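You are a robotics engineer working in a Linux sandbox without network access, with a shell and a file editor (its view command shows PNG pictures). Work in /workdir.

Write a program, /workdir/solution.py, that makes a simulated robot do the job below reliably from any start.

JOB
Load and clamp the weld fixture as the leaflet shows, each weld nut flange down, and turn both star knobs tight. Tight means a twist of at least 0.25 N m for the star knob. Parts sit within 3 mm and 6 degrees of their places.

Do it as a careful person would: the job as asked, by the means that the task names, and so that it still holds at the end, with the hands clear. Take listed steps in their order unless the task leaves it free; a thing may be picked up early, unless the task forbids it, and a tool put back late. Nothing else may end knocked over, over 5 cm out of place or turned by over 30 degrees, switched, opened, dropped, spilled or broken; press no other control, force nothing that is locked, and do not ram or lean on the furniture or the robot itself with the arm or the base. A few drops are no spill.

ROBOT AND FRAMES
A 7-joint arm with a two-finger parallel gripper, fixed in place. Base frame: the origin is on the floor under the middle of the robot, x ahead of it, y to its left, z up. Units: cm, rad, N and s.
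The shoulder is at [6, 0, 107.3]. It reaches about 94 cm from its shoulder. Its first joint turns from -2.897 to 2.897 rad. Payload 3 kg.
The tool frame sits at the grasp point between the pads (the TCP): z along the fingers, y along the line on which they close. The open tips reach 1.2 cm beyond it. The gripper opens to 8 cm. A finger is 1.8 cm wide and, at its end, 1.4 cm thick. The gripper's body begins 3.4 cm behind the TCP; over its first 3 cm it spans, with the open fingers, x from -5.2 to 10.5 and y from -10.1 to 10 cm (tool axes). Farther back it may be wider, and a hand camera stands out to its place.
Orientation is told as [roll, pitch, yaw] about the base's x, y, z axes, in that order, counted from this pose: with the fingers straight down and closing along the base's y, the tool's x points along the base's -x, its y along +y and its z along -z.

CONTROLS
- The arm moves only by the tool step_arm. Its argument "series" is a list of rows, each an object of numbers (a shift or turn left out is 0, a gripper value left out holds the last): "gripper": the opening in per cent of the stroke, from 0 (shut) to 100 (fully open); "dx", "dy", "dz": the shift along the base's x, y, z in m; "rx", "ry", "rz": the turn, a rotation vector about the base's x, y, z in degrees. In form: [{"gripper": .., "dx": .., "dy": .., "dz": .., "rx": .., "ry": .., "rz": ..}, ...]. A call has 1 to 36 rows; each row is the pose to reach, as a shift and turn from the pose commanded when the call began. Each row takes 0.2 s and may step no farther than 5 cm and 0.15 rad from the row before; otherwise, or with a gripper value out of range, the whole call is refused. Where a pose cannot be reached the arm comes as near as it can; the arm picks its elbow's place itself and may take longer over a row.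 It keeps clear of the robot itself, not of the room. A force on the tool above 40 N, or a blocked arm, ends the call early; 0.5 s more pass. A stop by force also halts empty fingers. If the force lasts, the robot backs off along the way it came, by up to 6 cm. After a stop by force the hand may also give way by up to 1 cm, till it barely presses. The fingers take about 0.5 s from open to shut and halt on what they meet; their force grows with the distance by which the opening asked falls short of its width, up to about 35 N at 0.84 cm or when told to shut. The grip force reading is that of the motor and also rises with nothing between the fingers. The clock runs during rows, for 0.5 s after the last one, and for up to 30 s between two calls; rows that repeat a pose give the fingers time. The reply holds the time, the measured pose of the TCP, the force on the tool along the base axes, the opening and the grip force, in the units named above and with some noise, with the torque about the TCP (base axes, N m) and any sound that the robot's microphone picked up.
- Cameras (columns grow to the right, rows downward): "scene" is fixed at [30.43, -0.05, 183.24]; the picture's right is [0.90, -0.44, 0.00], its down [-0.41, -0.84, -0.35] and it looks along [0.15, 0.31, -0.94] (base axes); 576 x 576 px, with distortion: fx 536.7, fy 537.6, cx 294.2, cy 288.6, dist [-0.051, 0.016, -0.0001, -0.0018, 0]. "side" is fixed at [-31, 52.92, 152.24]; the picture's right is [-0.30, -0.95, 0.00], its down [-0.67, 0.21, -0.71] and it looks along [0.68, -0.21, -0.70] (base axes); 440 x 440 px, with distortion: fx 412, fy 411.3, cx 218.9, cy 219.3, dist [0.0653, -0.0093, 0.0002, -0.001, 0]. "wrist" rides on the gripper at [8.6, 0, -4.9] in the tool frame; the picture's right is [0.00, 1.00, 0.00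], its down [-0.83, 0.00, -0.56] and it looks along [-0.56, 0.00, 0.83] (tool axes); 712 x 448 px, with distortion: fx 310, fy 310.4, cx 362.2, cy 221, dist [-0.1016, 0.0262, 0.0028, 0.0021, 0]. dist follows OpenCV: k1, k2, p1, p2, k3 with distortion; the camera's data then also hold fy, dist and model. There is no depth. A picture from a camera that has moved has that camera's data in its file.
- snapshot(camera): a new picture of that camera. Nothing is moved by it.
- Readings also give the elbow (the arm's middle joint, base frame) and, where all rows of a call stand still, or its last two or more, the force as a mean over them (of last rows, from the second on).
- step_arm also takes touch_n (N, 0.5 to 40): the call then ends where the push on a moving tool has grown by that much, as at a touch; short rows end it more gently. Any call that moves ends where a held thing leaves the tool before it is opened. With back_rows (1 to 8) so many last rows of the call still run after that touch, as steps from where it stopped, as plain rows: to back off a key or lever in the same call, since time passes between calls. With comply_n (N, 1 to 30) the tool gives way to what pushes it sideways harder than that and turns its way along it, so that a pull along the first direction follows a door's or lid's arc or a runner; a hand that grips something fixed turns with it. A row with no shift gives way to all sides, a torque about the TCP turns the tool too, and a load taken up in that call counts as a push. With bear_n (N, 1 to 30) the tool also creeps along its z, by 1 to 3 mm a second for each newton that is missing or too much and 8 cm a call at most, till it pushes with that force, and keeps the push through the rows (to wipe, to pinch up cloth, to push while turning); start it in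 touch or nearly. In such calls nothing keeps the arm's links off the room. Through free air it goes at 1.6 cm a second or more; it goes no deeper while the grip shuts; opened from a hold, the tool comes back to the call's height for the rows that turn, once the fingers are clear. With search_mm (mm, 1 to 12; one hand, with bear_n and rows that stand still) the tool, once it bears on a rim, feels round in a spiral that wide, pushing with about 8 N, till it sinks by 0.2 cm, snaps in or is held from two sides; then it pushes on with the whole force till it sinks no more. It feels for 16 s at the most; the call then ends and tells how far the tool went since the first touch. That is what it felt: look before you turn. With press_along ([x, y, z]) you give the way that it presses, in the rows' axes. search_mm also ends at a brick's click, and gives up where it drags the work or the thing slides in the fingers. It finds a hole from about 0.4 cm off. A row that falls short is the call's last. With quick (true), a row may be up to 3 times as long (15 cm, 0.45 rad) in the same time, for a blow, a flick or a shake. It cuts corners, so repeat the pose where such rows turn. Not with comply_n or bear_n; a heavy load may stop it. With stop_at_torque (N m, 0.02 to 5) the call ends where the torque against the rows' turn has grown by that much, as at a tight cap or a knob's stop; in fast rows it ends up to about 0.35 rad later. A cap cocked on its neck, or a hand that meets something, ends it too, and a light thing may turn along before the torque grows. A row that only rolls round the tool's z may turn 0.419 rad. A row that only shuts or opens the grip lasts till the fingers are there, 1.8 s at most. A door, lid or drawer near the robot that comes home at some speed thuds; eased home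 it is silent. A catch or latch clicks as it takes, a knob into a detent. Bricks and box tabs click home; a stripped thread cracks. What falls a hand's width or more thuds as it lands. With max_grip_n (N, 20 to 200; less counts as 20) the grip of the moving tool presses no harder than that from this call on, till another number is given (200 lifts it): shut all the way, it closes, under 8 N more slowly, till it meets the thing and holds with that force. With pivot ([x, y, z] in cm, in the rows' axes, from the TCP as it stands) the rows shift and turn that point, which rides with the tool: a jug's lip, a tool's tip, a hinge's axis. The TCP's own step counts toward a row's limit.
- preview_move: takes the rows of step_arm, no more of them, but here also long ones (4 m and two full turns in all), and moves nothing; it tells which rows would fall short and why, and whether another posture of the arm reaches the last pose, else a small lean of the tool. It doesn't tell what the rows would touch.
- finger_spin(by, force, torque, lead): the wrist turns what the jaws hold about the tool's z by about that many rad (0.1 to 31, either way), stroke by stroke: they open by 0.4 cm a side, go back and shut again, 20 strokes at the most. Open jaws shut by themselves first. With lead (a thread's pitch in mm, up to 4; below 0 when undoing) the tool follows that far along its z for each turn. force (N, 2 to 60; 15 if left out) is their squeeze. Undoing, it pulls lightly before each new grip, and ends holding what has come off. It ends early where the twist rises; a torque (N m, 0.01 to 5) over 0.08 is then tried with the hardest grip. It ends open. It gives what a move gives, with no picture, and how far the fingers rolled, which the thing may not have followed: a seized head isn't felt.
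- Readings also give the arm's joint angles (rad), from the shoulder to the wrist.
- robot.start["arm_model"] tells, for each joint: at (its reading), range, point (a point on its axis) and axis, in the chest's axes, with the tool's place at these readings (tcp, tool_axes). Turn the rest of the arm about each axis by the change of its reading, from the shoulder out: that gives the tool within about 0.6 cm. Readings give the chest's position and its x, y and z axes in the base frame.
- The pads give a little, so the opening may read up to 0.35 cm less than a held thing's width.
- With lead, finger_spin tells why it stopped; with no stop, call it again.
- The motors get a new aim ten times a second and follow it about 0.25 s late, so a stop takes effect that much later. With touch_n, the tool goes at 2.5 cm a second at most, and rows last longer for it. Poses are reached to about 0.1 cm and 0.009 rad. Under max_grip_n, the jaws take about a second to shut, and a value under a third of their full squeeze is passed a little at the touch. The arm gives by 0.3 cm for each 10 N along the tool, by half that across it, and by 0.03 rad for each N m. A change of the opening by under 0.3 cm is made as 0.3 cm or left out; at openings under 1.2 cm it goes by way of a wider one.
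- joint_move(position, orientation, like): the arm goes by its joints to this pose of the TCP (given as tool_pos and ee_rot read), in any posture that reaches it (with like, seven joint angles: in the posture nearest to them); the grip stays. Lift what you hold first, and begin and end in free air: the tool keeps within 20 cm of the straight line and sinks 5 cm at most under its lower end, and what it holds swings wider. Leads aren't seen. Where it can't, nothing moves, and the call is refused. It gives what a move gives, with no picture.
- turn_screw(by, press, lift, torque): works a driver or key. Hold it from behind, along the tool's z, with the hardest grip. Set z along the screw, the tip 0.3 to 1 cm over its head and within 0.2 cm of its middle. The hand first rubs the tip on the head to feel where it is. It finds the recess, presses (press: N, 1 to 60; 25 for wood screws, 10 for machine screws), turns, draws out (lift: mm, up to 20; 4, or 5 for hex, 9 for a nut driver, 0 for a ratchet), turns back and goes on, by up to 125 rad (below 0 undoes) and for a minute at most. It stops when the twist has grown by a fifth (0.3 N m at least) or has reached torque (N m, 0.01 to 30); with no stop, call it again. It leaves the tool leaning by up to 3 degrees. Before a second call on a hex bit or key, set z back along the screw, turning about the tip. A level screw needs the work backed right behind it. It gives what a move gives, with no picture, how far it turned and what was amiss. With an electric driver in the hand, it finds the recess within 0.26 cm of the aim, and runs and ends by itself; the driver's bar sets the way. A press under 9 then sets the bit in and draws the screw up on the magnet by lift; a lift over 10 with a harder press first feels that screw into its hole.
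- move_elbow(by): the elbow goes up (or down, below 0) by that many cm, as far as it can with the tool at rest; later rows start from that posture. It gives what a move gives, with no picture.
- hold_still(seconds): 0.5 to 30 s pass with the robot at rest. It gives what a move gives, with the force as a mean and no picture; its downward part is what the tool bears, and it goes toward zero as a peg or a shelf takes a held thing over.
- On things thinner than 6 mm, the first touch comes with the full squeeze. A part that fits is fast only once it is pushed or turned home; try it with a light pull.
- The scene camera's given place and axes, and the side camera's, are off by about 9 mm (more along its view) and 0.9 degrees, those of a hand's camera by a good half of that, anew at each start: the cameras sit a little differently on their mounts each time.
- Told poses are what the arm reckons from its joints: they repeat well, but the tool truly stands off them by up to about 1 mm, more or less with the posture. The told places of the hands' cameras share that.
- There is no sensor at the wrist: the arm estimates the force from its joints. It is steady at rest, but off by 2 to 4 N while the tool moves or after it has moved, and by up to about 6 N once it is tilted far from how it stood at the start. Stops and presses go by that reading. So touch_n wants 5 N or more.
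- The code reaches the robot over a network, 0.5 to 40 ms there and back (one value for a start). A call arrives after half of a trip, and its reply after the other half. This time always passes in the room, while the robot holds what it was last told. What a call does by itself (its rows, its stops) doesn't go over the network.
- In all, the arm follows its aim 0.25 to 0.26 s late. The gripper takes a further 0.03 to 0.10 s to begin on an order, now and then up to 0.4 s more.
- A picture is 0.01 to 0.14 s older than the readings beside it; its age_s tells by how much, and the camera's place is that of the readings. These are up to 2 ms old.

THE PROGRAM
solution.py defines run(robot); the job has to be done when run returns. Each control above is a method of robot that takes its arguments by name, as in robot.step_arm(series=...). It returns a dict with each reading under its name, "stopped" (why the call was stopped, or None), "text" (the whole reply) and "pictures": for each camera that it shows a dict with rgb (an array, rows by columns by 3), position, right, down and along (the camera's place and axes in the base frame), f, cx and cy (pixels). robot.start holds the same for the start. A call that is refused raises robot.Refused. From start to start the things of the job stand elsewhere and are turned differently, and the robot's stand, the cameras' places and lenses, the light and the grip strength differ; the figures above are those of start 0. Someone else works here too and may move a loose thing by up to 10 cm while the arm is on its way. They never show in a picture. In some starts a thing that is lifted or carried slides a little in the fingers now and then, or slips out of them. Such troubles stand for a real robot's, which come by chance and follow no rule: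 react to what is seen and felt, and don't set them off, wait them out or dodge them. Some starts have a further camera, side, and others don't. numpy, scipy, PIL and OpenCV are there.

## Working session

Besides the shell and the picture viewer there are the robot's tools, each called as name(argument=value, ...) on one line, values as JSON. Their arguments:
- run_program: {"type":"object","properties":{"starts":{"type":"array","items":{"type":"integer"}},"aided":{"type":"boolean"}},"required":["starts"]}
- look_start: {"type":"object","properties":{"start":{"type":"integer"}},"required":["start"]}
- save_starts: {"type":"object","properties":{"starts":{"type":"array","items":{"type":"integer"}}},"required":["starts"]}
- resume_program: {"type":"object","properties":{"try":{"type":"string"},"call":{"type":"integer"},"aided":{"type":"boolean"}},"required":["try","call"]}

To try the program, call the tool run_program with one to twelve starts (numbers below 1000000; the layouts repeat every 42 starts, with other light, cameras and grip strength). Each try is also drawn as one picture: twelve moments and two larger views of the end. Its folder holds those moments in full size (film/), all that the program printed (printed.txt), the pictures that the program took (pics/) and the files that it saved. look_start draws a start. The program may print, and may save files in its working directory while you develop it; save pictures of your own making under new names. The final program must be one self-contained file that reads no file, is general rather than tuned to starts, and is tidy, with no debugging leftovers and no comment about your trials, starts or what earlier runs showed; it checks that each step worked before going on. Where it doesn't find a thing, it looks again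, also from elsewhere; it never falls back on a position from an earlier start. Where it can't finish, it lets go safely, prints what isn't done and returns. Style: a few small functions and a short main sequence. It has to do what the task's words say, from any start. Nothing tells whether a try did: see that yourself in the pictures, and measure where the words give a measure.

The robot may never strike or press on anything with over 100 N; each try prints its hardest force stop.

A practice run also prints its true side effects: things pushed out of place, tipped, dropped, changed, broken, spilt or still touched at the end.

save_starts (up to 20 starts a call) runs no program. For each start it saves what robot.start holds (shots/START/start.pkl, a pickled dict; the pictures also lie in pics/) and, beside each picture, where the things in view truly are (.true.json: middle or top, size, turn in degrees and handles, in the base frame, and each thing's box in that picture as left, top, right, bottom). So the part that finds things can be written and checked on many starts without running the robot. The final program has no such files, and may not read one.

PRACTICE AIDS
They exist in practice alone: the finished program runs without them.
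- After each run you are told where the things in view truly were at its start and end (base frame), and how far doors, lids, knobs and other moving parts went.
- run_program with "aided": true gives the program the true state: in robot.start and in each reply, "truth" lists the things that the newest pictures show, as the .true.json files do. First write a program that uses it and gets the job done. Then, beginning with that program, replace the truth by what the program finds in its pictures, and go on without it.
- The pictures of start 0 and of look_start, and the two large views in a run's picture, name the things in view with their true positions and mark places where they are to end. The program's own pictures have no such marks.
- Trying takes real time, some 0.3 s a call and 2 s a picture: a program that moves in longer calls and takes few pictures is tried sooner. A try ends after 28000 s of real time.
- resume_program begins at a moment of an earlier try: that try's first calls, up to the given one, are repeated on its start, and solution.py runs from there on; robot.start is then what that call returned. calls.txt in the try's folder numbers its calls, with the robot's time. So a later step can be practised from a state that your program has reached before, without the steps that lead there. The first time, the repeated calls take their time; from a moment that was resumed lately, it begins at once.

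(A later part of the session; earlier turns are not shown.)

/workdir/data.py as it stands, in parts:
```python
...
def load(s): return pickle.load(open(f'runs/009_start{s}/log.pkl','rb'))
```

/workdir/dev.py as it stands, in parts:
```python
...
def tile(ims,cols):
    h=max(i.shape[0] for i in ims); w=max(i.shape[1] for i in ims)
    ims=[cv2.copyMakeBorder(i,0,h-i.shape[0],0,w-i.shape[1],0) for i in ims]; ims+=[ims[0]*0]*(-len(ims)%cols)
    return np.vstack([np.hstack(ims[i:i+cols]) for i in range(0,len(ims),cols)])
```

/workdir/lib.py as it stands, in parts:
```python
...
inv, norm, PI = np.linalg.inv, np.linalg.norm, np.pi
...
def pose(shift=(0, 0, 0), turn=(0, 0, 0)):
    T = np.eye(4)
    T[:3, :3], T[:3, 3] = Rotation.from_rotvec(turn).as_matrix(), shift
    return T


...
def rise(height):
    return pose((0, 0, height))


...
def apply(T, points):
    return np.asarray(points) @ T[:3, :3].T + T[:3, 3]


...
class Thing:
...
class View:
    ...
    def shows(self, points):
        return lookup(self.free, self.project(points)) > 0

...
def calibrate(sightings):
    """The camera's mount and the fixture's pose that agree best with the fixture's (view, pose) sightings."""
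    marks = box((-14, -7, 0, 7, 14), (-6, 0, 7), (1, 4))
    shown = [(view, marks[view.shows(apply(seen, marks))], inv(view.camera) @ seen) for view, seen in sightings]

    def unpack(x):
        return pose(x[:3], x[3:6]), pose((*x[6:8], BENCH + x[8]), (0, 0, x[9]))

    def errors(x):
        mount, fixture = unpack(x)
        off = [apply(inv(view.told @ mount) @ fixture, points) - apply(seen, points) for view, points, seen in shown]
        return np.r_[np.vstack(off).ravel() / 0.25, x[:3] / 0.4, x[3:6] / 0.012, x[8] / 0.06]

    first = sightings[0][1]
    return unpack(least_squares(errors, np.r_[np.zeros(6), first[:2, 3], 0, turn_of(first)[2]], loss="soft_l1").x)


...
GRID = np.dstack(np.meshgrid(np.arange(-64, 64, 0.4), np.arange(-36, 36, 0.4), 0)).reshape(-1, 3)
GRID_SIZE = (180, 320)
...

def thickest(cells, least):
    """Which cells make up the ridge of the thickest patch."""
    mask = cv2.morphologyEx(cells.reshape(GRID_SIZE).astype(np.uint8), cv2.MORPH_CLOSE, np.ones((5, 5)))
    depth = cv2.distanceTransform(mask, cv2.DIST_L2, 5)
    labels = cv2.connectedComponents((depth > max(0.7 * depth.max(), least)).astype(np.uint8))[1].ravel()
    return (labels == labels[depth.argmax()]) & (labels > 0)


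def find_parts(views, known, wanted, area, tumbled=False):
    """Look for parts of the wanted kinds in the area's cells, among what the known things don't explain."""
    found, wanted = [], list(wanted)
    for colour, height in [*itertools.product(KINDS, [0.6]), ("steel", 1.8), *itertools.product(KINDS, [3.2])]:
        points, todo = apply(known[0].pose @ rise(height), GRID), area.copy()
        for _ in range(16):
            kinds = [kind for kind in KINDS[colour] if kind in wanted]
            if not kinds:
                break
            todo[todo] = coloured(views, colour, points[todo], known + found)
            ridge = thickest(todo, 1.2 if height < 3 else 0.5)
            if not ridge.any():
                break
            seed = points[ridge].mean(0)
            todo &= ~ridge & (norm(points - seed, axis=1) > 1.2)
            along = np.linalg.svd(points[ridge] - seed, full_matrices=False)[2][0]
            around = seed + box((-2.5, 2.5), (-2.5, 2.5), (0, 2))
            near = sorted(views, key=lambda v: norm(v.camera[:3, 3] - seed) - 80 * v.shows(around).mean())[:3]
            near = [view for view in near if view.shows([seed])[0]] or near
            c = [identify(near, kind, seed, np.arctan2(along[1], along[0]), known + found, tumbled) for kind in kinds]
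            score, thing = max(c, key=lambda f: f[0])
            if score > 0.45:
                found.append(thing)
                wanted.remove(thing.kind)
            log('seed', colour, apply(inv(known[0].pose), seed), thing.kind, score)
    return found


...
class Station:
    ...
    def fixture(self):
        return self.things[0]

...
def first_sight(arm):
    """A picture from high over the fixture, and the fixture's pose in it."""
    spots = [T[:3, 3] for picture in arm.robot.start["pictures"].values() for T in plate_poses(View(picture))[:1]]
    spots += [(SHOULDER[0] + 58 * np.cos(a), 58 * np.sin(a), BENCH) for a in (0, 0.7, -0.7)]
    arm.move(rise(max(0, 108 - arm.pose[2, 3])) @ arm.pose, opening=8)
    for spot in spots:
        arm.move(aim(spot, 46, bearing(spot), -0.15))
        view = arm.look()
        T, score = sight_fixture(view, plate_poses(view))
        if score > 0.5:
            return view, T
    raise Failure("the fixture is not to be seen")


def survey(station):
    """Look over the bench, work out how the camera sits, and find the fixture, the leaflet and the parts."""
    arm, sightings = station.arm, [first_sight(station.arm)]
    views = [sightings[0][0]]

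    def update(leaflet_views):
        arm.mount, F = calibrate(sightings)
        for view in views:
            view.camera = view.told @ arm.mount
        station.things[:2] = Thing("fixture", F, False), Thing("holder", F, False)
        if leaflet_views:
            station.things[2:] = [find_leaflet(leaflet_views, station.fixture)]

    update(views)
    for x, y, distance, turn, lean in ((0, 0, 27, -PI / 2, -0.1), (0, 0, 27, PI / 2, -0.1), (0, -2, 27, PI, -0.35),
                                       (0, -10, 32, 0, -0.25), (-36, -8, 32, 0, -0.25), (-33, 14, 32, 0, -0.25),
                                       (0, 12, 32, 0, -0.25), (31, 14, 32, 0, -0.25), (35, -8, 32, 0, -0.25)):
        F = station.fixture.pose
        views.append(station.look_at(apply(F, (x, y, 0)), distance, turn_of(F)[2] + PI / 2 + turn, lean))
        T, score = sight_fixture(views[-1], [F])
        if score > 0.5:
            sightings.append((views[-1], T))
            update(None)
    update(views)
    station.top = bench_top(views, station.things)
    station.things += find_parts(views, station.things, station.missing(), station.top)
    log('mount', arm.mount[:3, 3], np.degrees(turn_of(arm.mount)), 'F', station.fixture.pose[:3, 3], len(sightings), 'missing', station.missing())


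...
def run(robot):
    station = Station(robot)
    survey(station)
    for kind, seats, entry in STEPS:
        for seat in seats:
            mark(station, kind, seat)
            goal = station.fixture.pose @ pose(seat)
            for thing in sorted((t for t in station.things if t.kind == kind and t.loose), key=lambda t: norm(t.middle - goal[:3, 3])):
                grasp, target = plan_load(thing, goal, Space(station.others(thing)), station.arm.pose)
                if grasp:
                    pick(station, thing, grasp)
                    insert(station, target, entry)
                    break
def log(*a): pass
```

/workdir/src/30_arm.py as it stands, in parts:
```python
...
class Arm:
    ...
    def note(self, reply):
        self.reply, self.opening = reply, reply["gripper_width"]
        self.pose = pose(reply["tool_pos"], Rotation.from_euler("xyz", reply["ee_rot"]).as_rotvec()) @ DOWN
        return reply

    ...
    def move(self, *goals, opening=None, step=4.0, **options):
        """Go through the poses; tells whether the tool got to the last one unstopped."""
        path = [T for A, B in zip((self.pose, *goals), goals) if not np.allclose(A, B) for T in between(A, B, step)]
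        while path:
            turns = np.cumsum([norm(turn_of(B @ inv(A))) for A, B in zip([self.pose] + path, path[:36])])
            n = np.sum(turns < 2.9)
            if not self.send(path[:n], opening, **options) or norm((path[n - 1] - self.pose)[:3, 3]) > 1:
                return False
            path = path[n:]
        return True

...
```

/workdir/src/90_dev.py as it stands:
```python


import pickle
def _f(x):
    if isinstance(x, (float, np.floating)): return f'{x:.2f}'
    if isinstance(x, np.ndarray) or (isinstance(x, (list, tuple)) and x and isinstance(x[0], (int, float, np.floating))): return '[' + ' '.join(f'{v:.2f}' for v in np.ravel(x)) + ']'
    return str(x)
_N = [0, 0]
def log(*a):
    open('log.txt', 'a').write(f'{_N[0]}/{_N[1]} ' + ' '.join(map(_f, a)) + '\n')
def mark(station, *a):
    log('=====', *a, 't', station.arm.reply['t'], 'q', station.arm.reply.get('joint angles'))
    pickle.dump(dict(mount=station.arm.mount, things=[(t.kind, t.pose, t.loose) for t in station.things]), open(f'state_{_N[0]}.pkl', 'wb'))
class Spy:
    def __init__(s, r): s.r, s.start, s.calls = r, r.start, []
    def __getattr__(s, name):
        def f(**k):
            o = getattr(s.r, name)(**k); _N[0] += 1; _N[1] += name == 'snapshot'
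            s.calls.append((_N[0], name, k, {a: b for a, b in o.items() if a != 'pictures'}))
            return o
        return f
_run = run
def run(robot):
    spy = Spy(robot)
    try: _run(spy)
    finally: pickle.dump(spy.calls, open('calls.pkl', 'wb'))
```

run_program(starts=[0], aided=true)

```text
start 0: the program ran to its end; ended at 103 s after 41 calls; force stops 0; side effects: none; picture: runs/010_start0/film.png
truly, at the start (base frame, cm): backing block middle [28.2, 58.3, 76.0], turned -155.0 degrees; hinge pillar middle [32.8, 25.8, 74.9], turned 138.0 degrees; door stay bracket middle [79.1, 4.3, 75.9], turned -44.0 degrees; pilot pin middle [45.9, 54.5, 76.5], turned 100.0 degrees; hinge doubler middle [18.1, 56.3, 74.7], turned -23.0 degrees; angle cleat middle [52.6, 9.9, 75.2], turned -116.0 degrees; clamp strap middle [76.0, 26.6, 74.6], turned 25.0 degrees; pilot pin middle [27.4, 68.3, 76.5], turned -146.0 degrees; hinge doubler middle [13.0, 64.8, 74.7], turned -56.0 degrees; angle cleat middle [65.7, 0.8, 75.2], turned 57.0 degrees; clamp strap middle [69.6, 17.3, 74.6], turned -130.0 degrees; weld nut middle [25.0, 73.0, 74.5], turned 75.0 degrees; weld nut middle [42.5, 29.0, 74.5], turned 136.0 degrees; weld nut middle [30.6, 65.2, 74.5], turned -38.0 degrees; weld nut middle [28.9, 43.0, 74.5], turned -160.0 degrees; star knob middle [59.3, 17.6, 75.0], turned 64.0 degrees
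truly, at the end (base frame, cm): backing block middle [28.2, 58.3, 76.0], turned -155.0 degrees; hinge pillar middle [52.0, 33.9, 78.5], turned 135.0 degrees; door stay bracket middle [79.1, 4.3, 75.9], turned -44.0 degrees; pilot pin middle [45.9, 54.5, 76.5], turned 100.0 degrees; hinge doubler middle [18.1, 56.3, 74.7], turned -23.0 degrees; angle cleat middle [52.6, 9.9, 75.2], turned -116.0 degrees; clamp strap middle [76.0, 26.6, 74.6], turned 25.0 degrees; pilot pin middle [27.4, 68.3, 76.5], turned -146.0 degrees; hinge doubler middle [13.0, 64.8, 74.7], turned -56.0 degrees; angle cleat middle [65.7, 0.8, 75.2], turned 57.0 degrees; clamp strap middle [69.6, 17.3, 74.6], turned -130.0 degrees; weld nut middle [25.0, 73.0, 74.5], turned 75.0 degrees; weld nut middle [42.5, 29.0, 74.5], turned 136.0 degrees; weld nut middle [30.6, 65.2, 74.5], turned -38.0 degrees; weld nut middle [28.9, 43.0, 74.5], turned -160.0 degrees; star knob middle [59.3, 17.6, 75.0], turned 64.0 degrees
```

```bash
cd /workdir && cut -c1-260 runs/010_start0/log.txt | head -90
```

```text
22/10 seed steel [-14.22 -21.15 0.60] pin 0.11
22/10 seed steel [-1.15 -19.46 0.60] pillar 0.24
22/10 seed steel [-1.15 -19.46 0.60] pillar 0.24
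22/10 seed steel [-1.15 -19.46 0.60] pillar 0.24
22/10 seed steel [-1.15 -19.46 0.60] pillar 0.24
22/10 seed steel [-1.15 -19.46 0.60] pillar 0.24
22/10 seed steel [-1.15 -19.46 0.60] pillar 0.24
22/10 seed steel [-1.15 -19.46 0.60] pillar 0.24
22/10 seed steel [-1.15 -19.46 0.60] pillar 0.24
22/10 seed steel [-1.15 -19.46 0.60] pillar 0.24
22/10 seed steel [-1.15 -19.46 0.60] pillar 0.24
22/10 seed steel [-1.15 -19.46 0.60] pillar 0.24
22/10 seed steel [-1.15 -19.46 0.60] pillar 0.24
22/10 seed steel [-1.15 -19.46 0.60] pillar 0.24
22/10 seed steel [-1.15 -19.46 0.60] pillar 0.24
22/10 seed steel [-1.15 -19.46 0.60] pillar 0.24
22/10 seed brass [23.80 13.10 0.60] strap 0.36
22/10 seed brass [23.80 13.10 0.60] strap 0.36
22/10 seed brass [23.80 13.10 0.60] strap 0.36
22/10 seed brass [23.80 13.10 0.60] strap 0.36
22/10 seed brass [23.80 13.10 0.60] strap 0.36
22/10 seed brass [23.80 13.10 0.60] strap 0.36
22/10 seed brass [23.80 13.10 0.60] strap 0.36
22/10 seed brass [23.80 13.10 0.60] strap 0.36
22/10 seed brass [23.80 13.10 0.60] strap 0.36
22/10 seed brass [23.80 13.10 0.60] strap 0.36
22/10 seed brass [23.80 13.10 0.60] strap 0.36
22/10 seed brass [23.80 13.10 0.60] strap 0.36
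22/10 seed brass [23.80 13.10 0.60] strap 0.36
22/10 seed brass [23.80 13.10 0.60] strap 0.36
22/10 seed brass [23.80 13.10 0.60] strap 0.36
22/10 seed brass [23.80 13.10 0.60] strap 0.36
22/10 seed copper [-32.90 -1.00 0.60] block 0.37
22/10 seed red [18.86 -5.97 0.60] knob 0.22
22/10 seed red [29.04 -4.72 0.60] knob 0.29
22/10 seed steel [-9.98 -20.67 1.80] pillar 0.53
22/10 seed steel [-48.16 -8.26 1.80] doubler 0.38
22/10 seed steel [-48.16 -8.26 1.80] doubler 0.38
22/10 seed steel [-48.16 -8.26 1.80] doubler 0.38
22/10 seed steel [-48.16 -8.26 1.80] doubler 0.38
22/10 seed steel [-48.16 -8.26 1.80] doubler 0.38
22/10 seed steel [-48.16 -8.26 1.80] doubler 0.38
22/10 seed steel [-48.16 -8.26 1.80] doubler 0.38
22/10 seed steel [-48.16 -8.26 1.80] doubler 0.38
22/10 seed steel [-48.16 -8.26 1.80] doubler 0.38
22/10 seed steel [-48.16 -8.26 1.80] doubler 0.38
22/10 seed steel [-48.16 -8.26 1.80] doubler 0.38
22/10 seed steel [-48.16 -8.26 1.80] doubler 0.38
22/10 seed steel [-48.16 -8.26 1.80] doubler 0.38
22/10 seed steel [-48.16 -8.26 1.80] doubler 0.38
22/10 seed steel [-48.16 -8.26 1.80] doubler 0.38
22/10 seed steel [-47.09 -8.78 3.20] doubler 0.39
22/10 seed steel [-47.09 -8.78 3.20] doubler 0.39
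22/10 seed steel [-47.09 -8.78 3.20] doubler 0.39
22/10 seed steel [-47.09 -8.78 3.20] doubler 0.39
22/10 seed steel [-47.09 -8.78 3.20] doubler 0.39
22/10 seed steel [-47.09 -8.78 3.20] doubler 0.39
22/10 seed steel [-47.09 -8.78 3.20] doubler 0.39
22/10 seed steel [-47.09 -8.78 3.20] doubler 0.39
22/10 seed steel [-47.09 -8.78 3.20] doubler 0.39
22/10 seed steel [-47.09 -8.78 3.20] doubler 0.39
22/10 seed steel [-47.09 -8.78 3.20] doubler 0.39
22/10 seed steel [-47.09 -8.78 3.20] doubler 0.39
22/10 seed steel [-47.09 -8.78 3.20] doubler 0.39
22/10 seed steel [-47.09 -8.78 3.20] doubler 0.39
22/10 seed steel [-47.09 -8.78 3.20] doubler 0.39
22/10 seed steel [-47.09 -8.78 3.20] doubler 0.39
22/10 seed brass [22.40 12.10 3.20] strap 0.30
22/10 seed brass [22.46 12.06 3.20] strap 0.35
22/10 seed brass [22.46 12.06 3.20] strap 0.35
22/10 seed brass [22.46 12.06 3.20] strap 0.35
22/10 seed brass [22.46 12.06 3.20] strap 0.35
22/10 seed brass [22.46 12.06 3.20] strap 0.35
22/10 seed brass [22.46 12.06 3.20] strap 0.35
22/10 seed brass [22.46 12.06 3.20] strap 0.35
22/10 seed brass [22.46 12.06 3.20] strap 0.35
22/10 seed brass [22.46 12.06 3.20] strap 0.35
22/10 seed brass [22.46 12.06 3.20] strap 0.35
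22/10 seed brass [22.46 12.06 3.20] strap 0.35
22/10 seed brass [22.46 12.06 3.20] strap 0.35
22/10 seed brass [22.46 12.06 3.20] strap 0.35
22/10 seed brass [22.46 12.06 3.20] strap 0.35
22/10 seed brass [22.46 12.06 3.20] strap 0.35
22/10 seed copper [-31.96 -1.91 3.20] block 0.36
22/10 seed copper [-31.96 -1.91 3.20] block 0.36
22/10 seed copper [-31.96 -1.91 3.20] block 0.36
22/10 seed copper [-31.96 -1.91 3.20] block 0.36
22/10 seed copper [-31.96 -1.91 3.20] block 0.36
22/10 seed copper [-31.96 -1.91 3.20] block 0.36
22/10 seed copper [-31.96 -1.91 3.20] block 0.36
```

```bash
cd /workdir && grep -v seed runs/010_start0/log.txt | cut -c1-260 | head -40; cut -c1-150 runs/010_start0/calls.txt | head -24; python -c "
import cv2,glob,dev
f=sorted(glob.glob('runs/010_start0/pics/*wrist.png')); print(f)
cv2.imwrite('v/a.png',dev.tile([cv2.resize(cv2.imread(x),None,fx=.6,fy=.6) for x in f],4))"
```

```text
22/10 mount [-0.70 0.19 -0.07] [0.42 3.93 3.17] F [50.36 36.29 74.02] 5 missing ['pin', 'pin', 'block', 'doubler', 'doubler', 'nut', 'nut', 'nut', 'nut', 'bracket', 'cleat', 'cleat', 'strap', 'strap', 'knob', 'knob']
22/10 ===== pin [-10.30 0.00 1.85] t 37.90 q [-2.13 -0.58 2.07 1.86 0.36 1.20 -0.91]
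22/10 ===== pin [10.30 0.00 1.85] t 37.90 q [-2.13 -0.58 2.07 1.86 0.36 1.20 -0.91]
22/10 ===== block [0.00 0.00 1.25] t 37.90 q [-2.13 -0.58 2.07 1.86 0.36 1.20 -0.91]
22/10 ===== pillar [0.00 0.00 2.20] t 37.90 q [-2.13 -0.58 2.07 1.86 0.36 1.20 -0.91]
24/11 refit [-0.64 0.64 0.06] [-0.75 -0.39 0.52] 0.41 0.44
26/11 down True [-0.01 0.05 0.00] [-0.11 0.01 0.02]
27/12 refit2 [-0.09 0.00 -0.11] 0.32
28/12 grip 3.60 3.56 35.40
28/12 H [-0.09 0.00 1.62] [-0.03 0.00 1.75]
29/13 inhand [-0.13 -0.08 0.07] [0.05 -0.53 -0.12] 0.12
33/14 inhand [-0.03 -0.05 -0.02] [0.01 -0.08 0.01] 0.09
33/14 fixture [-0.02 -0.02 0.07] [0.00 0.00 0.23] 0.12
34/14 settle [0.00 0.04 -0.07] [-0.12 -0.11 -0.20]
35/14 settle [-0.04 -0.06 0.05] [-0.12 -0.11 -0.09]
36/14 settle [0.02 0.05 0.04] [0.10 0.18 0.37]
37/14 insert [0.04 -0.00 2.05] stopped in row 9: the force on the tool changed by as much as was asked; the commanded pose now lies on the row's line, as far along as the tool got [-1.60 -1.20 -4.30]
38/14 search [-0.34 -0.22 2.01] t: 101.0
tool_pos: [50.07, 36.05, 79.78]
ee_rot: [-0.005, 0.016, 2.369]
wrist_force: [-0.6, -3.1, 5.7]
mean force: [-1.19, -0.25, 3.84]
ft_torque: [-0.02, -0.44, 0.09]
gripper_width: 3.6
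gripper_force: 35.1
joint angles: [-1.656, -0.73, 2.368, 2.082, 0.826, 0.661, -2.217]
elbow: [13.91, 24.91, 126.89]
joints allow a turn about the tool's z of: [4.363, -1.745]
the tool went since the first touch: [-0.38, -0.24, -0.02]
chest position: [-0.01, -0.02, 107.29]
chest axes: [[1.0, 0.0, 0.0001], [0.0, 1.0, 0.0001], [-0.0001, -0.0001, 1.0]]
41/15 check [0.28 0.14 2.42] [3.23 -0.53 2.05] 0.28
41/15 ===== doubler [-5.80 0.00 2.95] t 103.20 q [-1.57 -0.64 2.26 2.11 0.74 0.73 -2.15]
41/15 ===== doubler [5.80 0.00 2.95] t 103.20 q [-1.57 -0.64 2.26 2.11 0.74 0.73 -2.15]
41/15 ===== nut [-7.30 0.00 4.30] t 103.20 q [-1.57 -0.64 2.26 2.11 0.74 0.73 -2.15]
41/15 ===== nut [-4.30 0.00 4.30] t 103.20 q [-1.57 -0.64 2.26 2.11 0.74 0.73 -2.15]
41/15 ===== nut [4.30 0.00 4.30] t 103.20 q [-1.57 -0.64 2.26 2.11 0.74 0.73 -2.15]
41/15 ===== nut [7.30 0.00 4.30] t 103.20 q [-1.57 -0.64 2.26 2.11 0.74 0.73 -2.15]
41/15 ===== bracket [0.00 0.00 2.95] t 103.20 q [-1.57 -0.64 2.26 2.11 0.74 0.73 -2.15]
41/15 ===== cleat [-5.80 -4.00 2.40] t 103.20 q [-1.57 -0.64 2.26 2.11 0.74 0.73 -2.15]
1 2.9 s step_arm
2 2.9 s snapshot
3 7.6 s step_arm
4 7.6 s snapshot
5 12.6 s step_arm
6 13.9 s step_arm
7 13.9 s snapshot
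8 17.4 s step_arm
9 17.4 s snapshot
10 22.9 s step_arm
11 24.1 s step_arm
12 24.1 s snapshot
13 26.9 s step_arm
14 26.9 s snapshot
15 29.8 s step_arm
16 29.8 s snapshot
17 33.1 s step_arm
18 33.1 s snapshot
19 35.7 s step_arm
20 35.7 s snapshot
21 37.9 s step_arm
22 37.9 s snapshot
23 72.6 s step_arm
24 72.6 s snapshot
['runs/010_start0/pics/000_wrist.png', 'runs/010_start0/pics/002_wrist.png', 'runs/010_start0/pics/005_wrist.png', 'runs/010_start0/pics/009_wrist.png', 'runs/010_start0/pics/011_wrist.png', 'runs/010_start0/pics/015_wrist.png', 'runs/010_start0/pics/017_wrist.png', 'runs/010_start0/pics/020_wrist.png', 'runs/010_start0/pics/022_wrist.png', 'runs/010_start0/pics/025_wrist.png', 'runs/010_start0/pics/027_wrist.png', 'runs/010_start0/pics/030_wrist.png', 'runs/010_start0/pics/033_wrist.png', 'runs/010_start0/pics/035_wrist.png', 'runs/010_start0/pics/040_wrist.png', 'runs/010_start0/pics/050_wrist.png']
```

View /workdir/v/a.png

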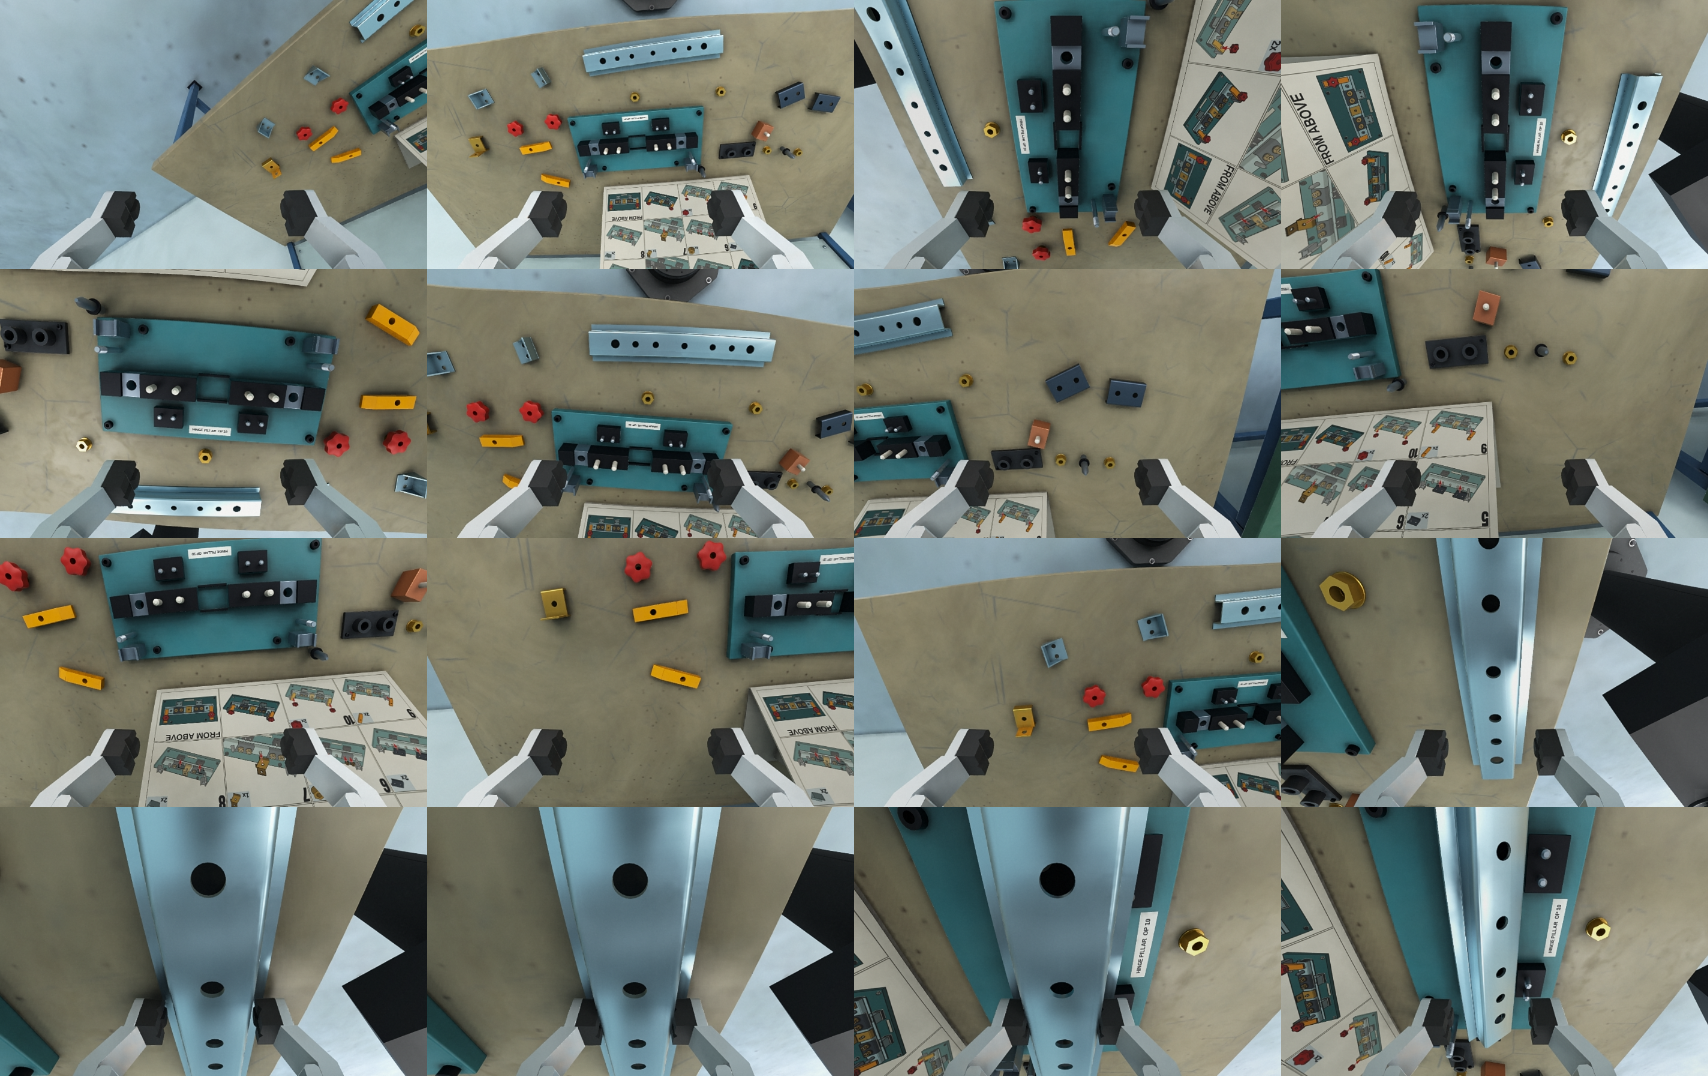

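```bash
cd /workdir && python -c "
import pickle,numpy as np
C=pickle.load(open('runs/010_start0/calls.pkl','rb'))
for n,name,k,o in C[:26]:
    if name!='snapshot': p=o['tool_pos']; print(n,len(k['series']),'r %.0f z %.0f az %.2f'%(np.hypot(p[0]-6,p[1]),p[2],np.arctan2(p[1],p[0]-6)),o['joint angles'],o['elbow'])
print(C[0][3].keys())
st=pickle.load(open('shots/0/start.pkl','rb')); print(st['arm_model'])
for s in range(0,42,3):
    st=pickle.load(open(f'shots/{s}/start.pkl','rb')); print(st['tool_pos'],st['joint angles'])
"
```

```text
1 11 r 43 z 109 az 0.70 [0.316, -0.291, 0.356, 2.279, 0.093, 1.285, -0.084] [3.51, 2.23, 139.81]
3 17 r 57 z 92 az 0.76 [0.309, 0.3, 0.442, 2.131, -0.037, 0.742, 1.552] [20.58, 8.42, 135.31]
5 22 r 58 z 92 az 0.62 [-0.08, 0.405, 0.747, 2.072, -0.485, 0.819, -1.021] [24.41, 4.09, 134.01]
6 4 r 58 z 92 az 0.60 [-0.159, 0.431, 0.817, 2.068, -0.567, 0.833, -1.358] [25.0, 2.99, 133.68]
8 14 r 56 z 93 az 0.68 [-0.576, 0.452, 1.166, 2.365, -0.883, 0.367, -2.723] [24.1, -2.71, 134.31]
10 24 r 45 z 97 az 0.63 [-1.339, 0.14, 1.995, 2.375, -0.188, 1.007, -0.459] [13.6, 0.7, 139.1]
11 3 r 44 z 97 az 0.63 [-1.403, 0.119, 2.063, 2.365, -0.176, 1.086, -0.093] [13.1, 1.4, 139.11]
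13 11 r 57 z 97 az 1.36 [-1.152, -0.379, 2.403, 1.902, 0.414, 1.208, 0.349] [4.02, 18.1, 134.41]
15 7 r 72 z 97 az 1.15 [-1.676, -0.974, 2.454, 0.942, 0.614, 1.63, 0.206] [14.33, 29.0, 119.8]
17 10 r 66 z 97 az 0.69 [-1.843, -0.759, 2.295, 1.431, 0.503, 1.452, -0.305] [18.91, 23.09, 126.5]
19 9 r 73 z 97 az 0.26 [-2.442, -1.03, 2.304, 0.939, 0.55, 1.606, -0.651] [32.8, 14.6, 118.8]
21 7 r 58 z 97 az 0.04 [-2.126, -0.579, 2.066, 1.864, 0.36, 1.201, -0.908] [22.98, 13.71, 131.62]
23 19 r 37 z 81 az 0.82 [-1.382, -0.243, 2.354, 2.754, 0.658, 0.278, -2.046] [9.31, 14.1, 136.6]
25 1 r 37 z 78 az 0.84 [-1.508, -0.353, 2.543, 2.697, 0.85, 0.257, -2.171] [9.5, 17.5, 134.6]
26 5 r 37 z 76 az 0.84 [-1.463, -0.461, 2.543, 2.642, 1.098, 0.284, -2.356] [8.52, 20.48, 132.61]
dict_keys(['stopped', 'text', 't', 'tool_pos', 'ee_rot', 'wrist_force', 'ft_torque', 'gripper_width', 'gripper_force', 'joint angles', 'elbow', "joints allow a turn about the tool's z of", 'chest position', 'chest axes', 'truth'])
{'at': [-0.13282, -0.30473, -0.13736, 2.35026, -0.04625, 1.09415, -0.24225], 'range': [[-2.86234, 2.86234], [-1.72788, 1.72788], [-2.86234, 2.86234], [0.10472, 3.03687], [-2.86234, 2.86234], [-0.57596, 3.12414], [-3.64774, 2.07694]], 'point': [[6.0, 0.0, 0.0], [6.0, 0.0, 0.0], [-3.4, 1.26, 30.14], [4.18, -0.9, 32.6], [40.87, -10.37, 22.29], [40.87, -10.37, 22.29], [49.42, -12.48, 11.59]], 'axis': [[0.0, 0.0, 1.0], [0.1324, 0.9912, 0.0], [-0.2975, 0.0397, 0.9539], [0.2606, 0.9646, 0.0411], [0.8624, -0.2134, -0.459], [0.2402, 0.9707, -0.0001], [-0.0002, 0.0, -1.0]], 'slides': [False, False, False, False, False, False, False], 'tcp': [49.41, -12.48, 1.59], 'tool_axes': [[-1.0, 0.0002, 0.0002], [0.0002, 1.0, 0.0], [-0.0002, 0.0, -1.0]]}
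[49.42, -12.49, 108.88] [-0.133, -0.305, -0.138, 2.351, -0.047, 1.094, -0.243]
[2.25, 52.33, 110.4] [1.089, -0.108, 0.534, 2.091, 0.061, 1.143, 1.597]
[38.02, 30.05, 101.52] [0.74, -0.251, 0.014, 2.503, 0.003, 0.894, 0.75]
[49.49, 25.66, 107.63] [-0.035, -0.152, 0.548, 2.204, 0.089, 1.068, 0.464]
[48.31, 5.43, 102.85] [0.126, -0.312, 0.002, 2.524, 0.002, 0.93, 0.127]
[36.1, 9.5, 111.18] [0.487, -0.789, -0.15, 2.655, -0.112, 1.271, 0.41]
[2.71, 45.56, 110.42] [1.038, -0.353, 0.552, 2.302, 0.201, 1.15, 1.48]
[48.74, 20.86, 109.58] [0.443, -0.234, 0.01, 2.265, 0.002, 1.112, 0.452]
[35.94, 42.93, 102.27] [0.96, -0.017, 0.002, 2.222, 0.0, 0.937, 0.962]
[20.07, 31.66, 108.04] [1.14, -0.646, 0.012, 2.651, 0.007, 1.136, 1.145]
[13.14, 37.71, 101.88] [1.381, -0.438, 0.003, 2.663, 0.002, 0.918, 1.382]
[38.18, 15.71, 107.98] [0.421, -0.604, 0.03, 2.627, 0.019, 1.119, 0.438]
[3.99, 52.91, 105.9] [1.442, -0.042, 0.164, 2.15, 0.007, 1.031, 1.602]
[45.76, 9.55, 106.59] [0.202, -0.415, 0.031, 2.515, 0.016, 1.044, 0.223]
```

```bash
cd /workdir && python - <<'EOF'
p='src/20_vision.py'; s=open(p).read()
s=s.replace('''agree best with the fixture's (view, pose) sightings."""''','''agree best with sightings: (view, pose before its camera)."""''')
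s=s.replace("shown = [(view, marks[view.shows(apply(seen, marks))], inv(view.camera) @ seen) for view, seen in sightings]","shown = [(view, marks[view.shows(apply(view.camera @ seen, marks))], seen) for view, seen in sightings]")
s=s.replace("first = sightings[0][1]","first = sightings[0][0].told @ sightings[0][1]")
open(p,'w').write(s)
p='src/40_job.py'; s=open(p).read()
s=s.replace("            return view, T\n","            return view, inv(view.camera) @ T\n").replace("sightings.append((views[-1], T))","sightings.append((views[-1], inv(views[-1].camera) @ T))")
s=s.replace("""            goal = station.fixture.pose @ pose(seat)
""","""            goal = station.fixture.pose @ pose(seat)
            if any(t.kind == kind and not t.loose and norm((t.pose - goal)[:3, 3]) < 0.5 for t in station.things):
                continue
""")
open(p,'w').write(s)
p='src/25_find.py'; s=open(p).read()
s=s.replace('''def thickest(cells, least):
    """Which cells make up the ridge of the thickest patch."""
    mask = cv2.morphologyEx(cells.reshape(GRID_SIZE).astype(np.uint8), cv2.MORPH_CLOSE, np.ones((5, 5)))
    depth = cv2.distanceTransform(mask, cv2.DIST_L2, 5)
''','''def thickest(cells, untried, least):
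    """Which cells make up the ridge of the thickest patch."""
    mask = cv2.morphologyEx(cells.reshape(GRID_SIZE).astype(np.uint8), cv2.MORPH_CLOSE, np.ones((5, 5)))
    depth = cv2.distanceTransform(mask * untried.reshape(GRID_SIZE), cv2.DIST_L2, 5)
''')
s=s.replace("points, todo = apply(known[0].pose @ rise(height), GRID), area.copy()","points, todo, untried = apply(known[0].pose @ rise(height), GRID), area.copy(), area.copy()")
s=s.replace("thickest(todo, 1.2","thickest(todo, untried, 1.2").replace("todo &= ~ridge &","untried &= ~ridge &")
open(p,'w').write(s)
p='src/30_arm.py'; s=open(p).read()
s=s.replace('''            path = path[n:]
''','''            if not options and abs(self.reply["joint angles"][2]) > 0.4:
                q = self.reply["joint angles"]; T = self.pose
                self.note(self.robot.move_elbow(by=20))
                log('elbow', q, self.reply["joint angles"], (self.pose - T)[:3, 3])
            path = path[n:]
''')
open(p,'w').write(s)
EOF
cat > build.sh <<'EOF'
#!/bin/sh
# build.sh [run-folder call] : dev build, optionally with the state saved at that call
cd /workdir; cat src/[1-8]*.py src/90_dev.py > solution.py; cat src/[1-8]*.py > lib.py; echo "def log(*a): pass" >> lib.py
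if [ -n "$1" ]; then python - "$1" "$2" >> solution.py <<'P'
import sys
print(f'''
_S = pickle.loads({open(f"runs/{sys.argv[1]}/state_{sys.argv[2]}.pkl","rb").read()!r})
_N[0] = {sys.argv[2]}
def survey(station):
    station.arm.mount = _S['mount']; station.things = [Thing(*t) for t in _S['things']]
    station.top = np.unpackbits(_S['top']).astype(bool)
''')
P
fi
python -c "import solution"
EOF
sed -i 's/pickle.dump(dict(mount=station.arm.mount,/pickle.dump(dict(mount=station.arm.mount, top=np.packbits(station.top),/' src/90_dev.py; ./build.sh
```

```text
(no output)
```

run_program(starts=[0], aided=true)

```text
start 0: the program ran to its end; ended at 590 s after 351 calls; force stops 0; side effects: none; picture: runs/011_start0/film.png
truly, at the start (base frame, cm): backing block middle [28.2, 58.3, 76.0], turned -155.0 degrees; hinge pillar middle [32.8, 25.8, 74.9], turned 138.0 degrees; door stay bracket middle [79.1, 4.3, 75.9], turned -44.0 degrees; pilot pin middle [45.9, 54.5, 76.5], turned 100.0 degrees; hinge doubler middle [18.1, 56.3, 74.7], turned -23.0 degrees; angle cleat middle [52.6, 9.9, 75.2], turned -116.0 degrees; clamp strap middle [76.0, 26.6, 74.6], turned 25.0 degrees; pilot pin middle [27.4, 68.3, 76.5], turned -146.0 degrees; hinge doubler middle [13.0, 64.8, 74.7], turned -56.0 degrees; angle cleat middle [65.7, 0.8, 75.2], turned 57.0 degrees; clamp strap middle [69.6, 17.3, 74.6], turned -130.0 degrees; weld nut middle [25.0, 73.0, 74.5], turned 75.0 degrees; weld nut middle [42.5, 29.0, 74.5], turned 136.0 degrees; weld nut middle [30.6, 65.2, 74.5], turned -38.0 degrees; weld nut middle [28.9, 43.0, 74.5], turned -160.0 degrees; star knob middle [59.3, 17.6, 75.0], turned 64.0 degrees
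truly, at the end (base frame, cm): backing block middle [50.6, 36.4, 77.4], turned 135.0 degrees; hinge pillar middle [50.6, 36.4, 77.2], turned 135.0 degrees; door stay bracket middle [50.5, 36.4, 79.0], turned -45.0 degrees; pilot pin middle [43.3, 43.7, 78.3], turned 53.0 degrees; hinge doubler middle [46.4, 40.6, 77.8], turned -45.0 degrees; angle cleat middle [43.7, 37.8, 77.7], turned -46.0 degrees; clamp strap middle [43.7, 47.7, 78.8], turned -45.0 degrees; pilot pin middle [57.9, 29.1, 78.3], turned 170.0 degrees; hinge doubler middle [54.7, 32.4, 77.8], turned -45.0 degrees; angle cleat middle [51.8, 29.5, 77.7], turned -45.0 degrees; clamp strap middle [61.7, 29.5, 78.8], turned -45.0 degrees; weld nut middle [55.7, 31.2, 78.9], turned 15.0 degrees; weld nut middle [45.3, 41.6, 79.0], turned -166.0 degrees; weld nut middle [53.6, 33.3, 78.9], turned -44.0 degrees; weld nut middle [47.5, 39.4, 79.0], turned -165.0 degrees; star knob middle [48.6, 44.7, 77.0], turned -119.0 degrees
```

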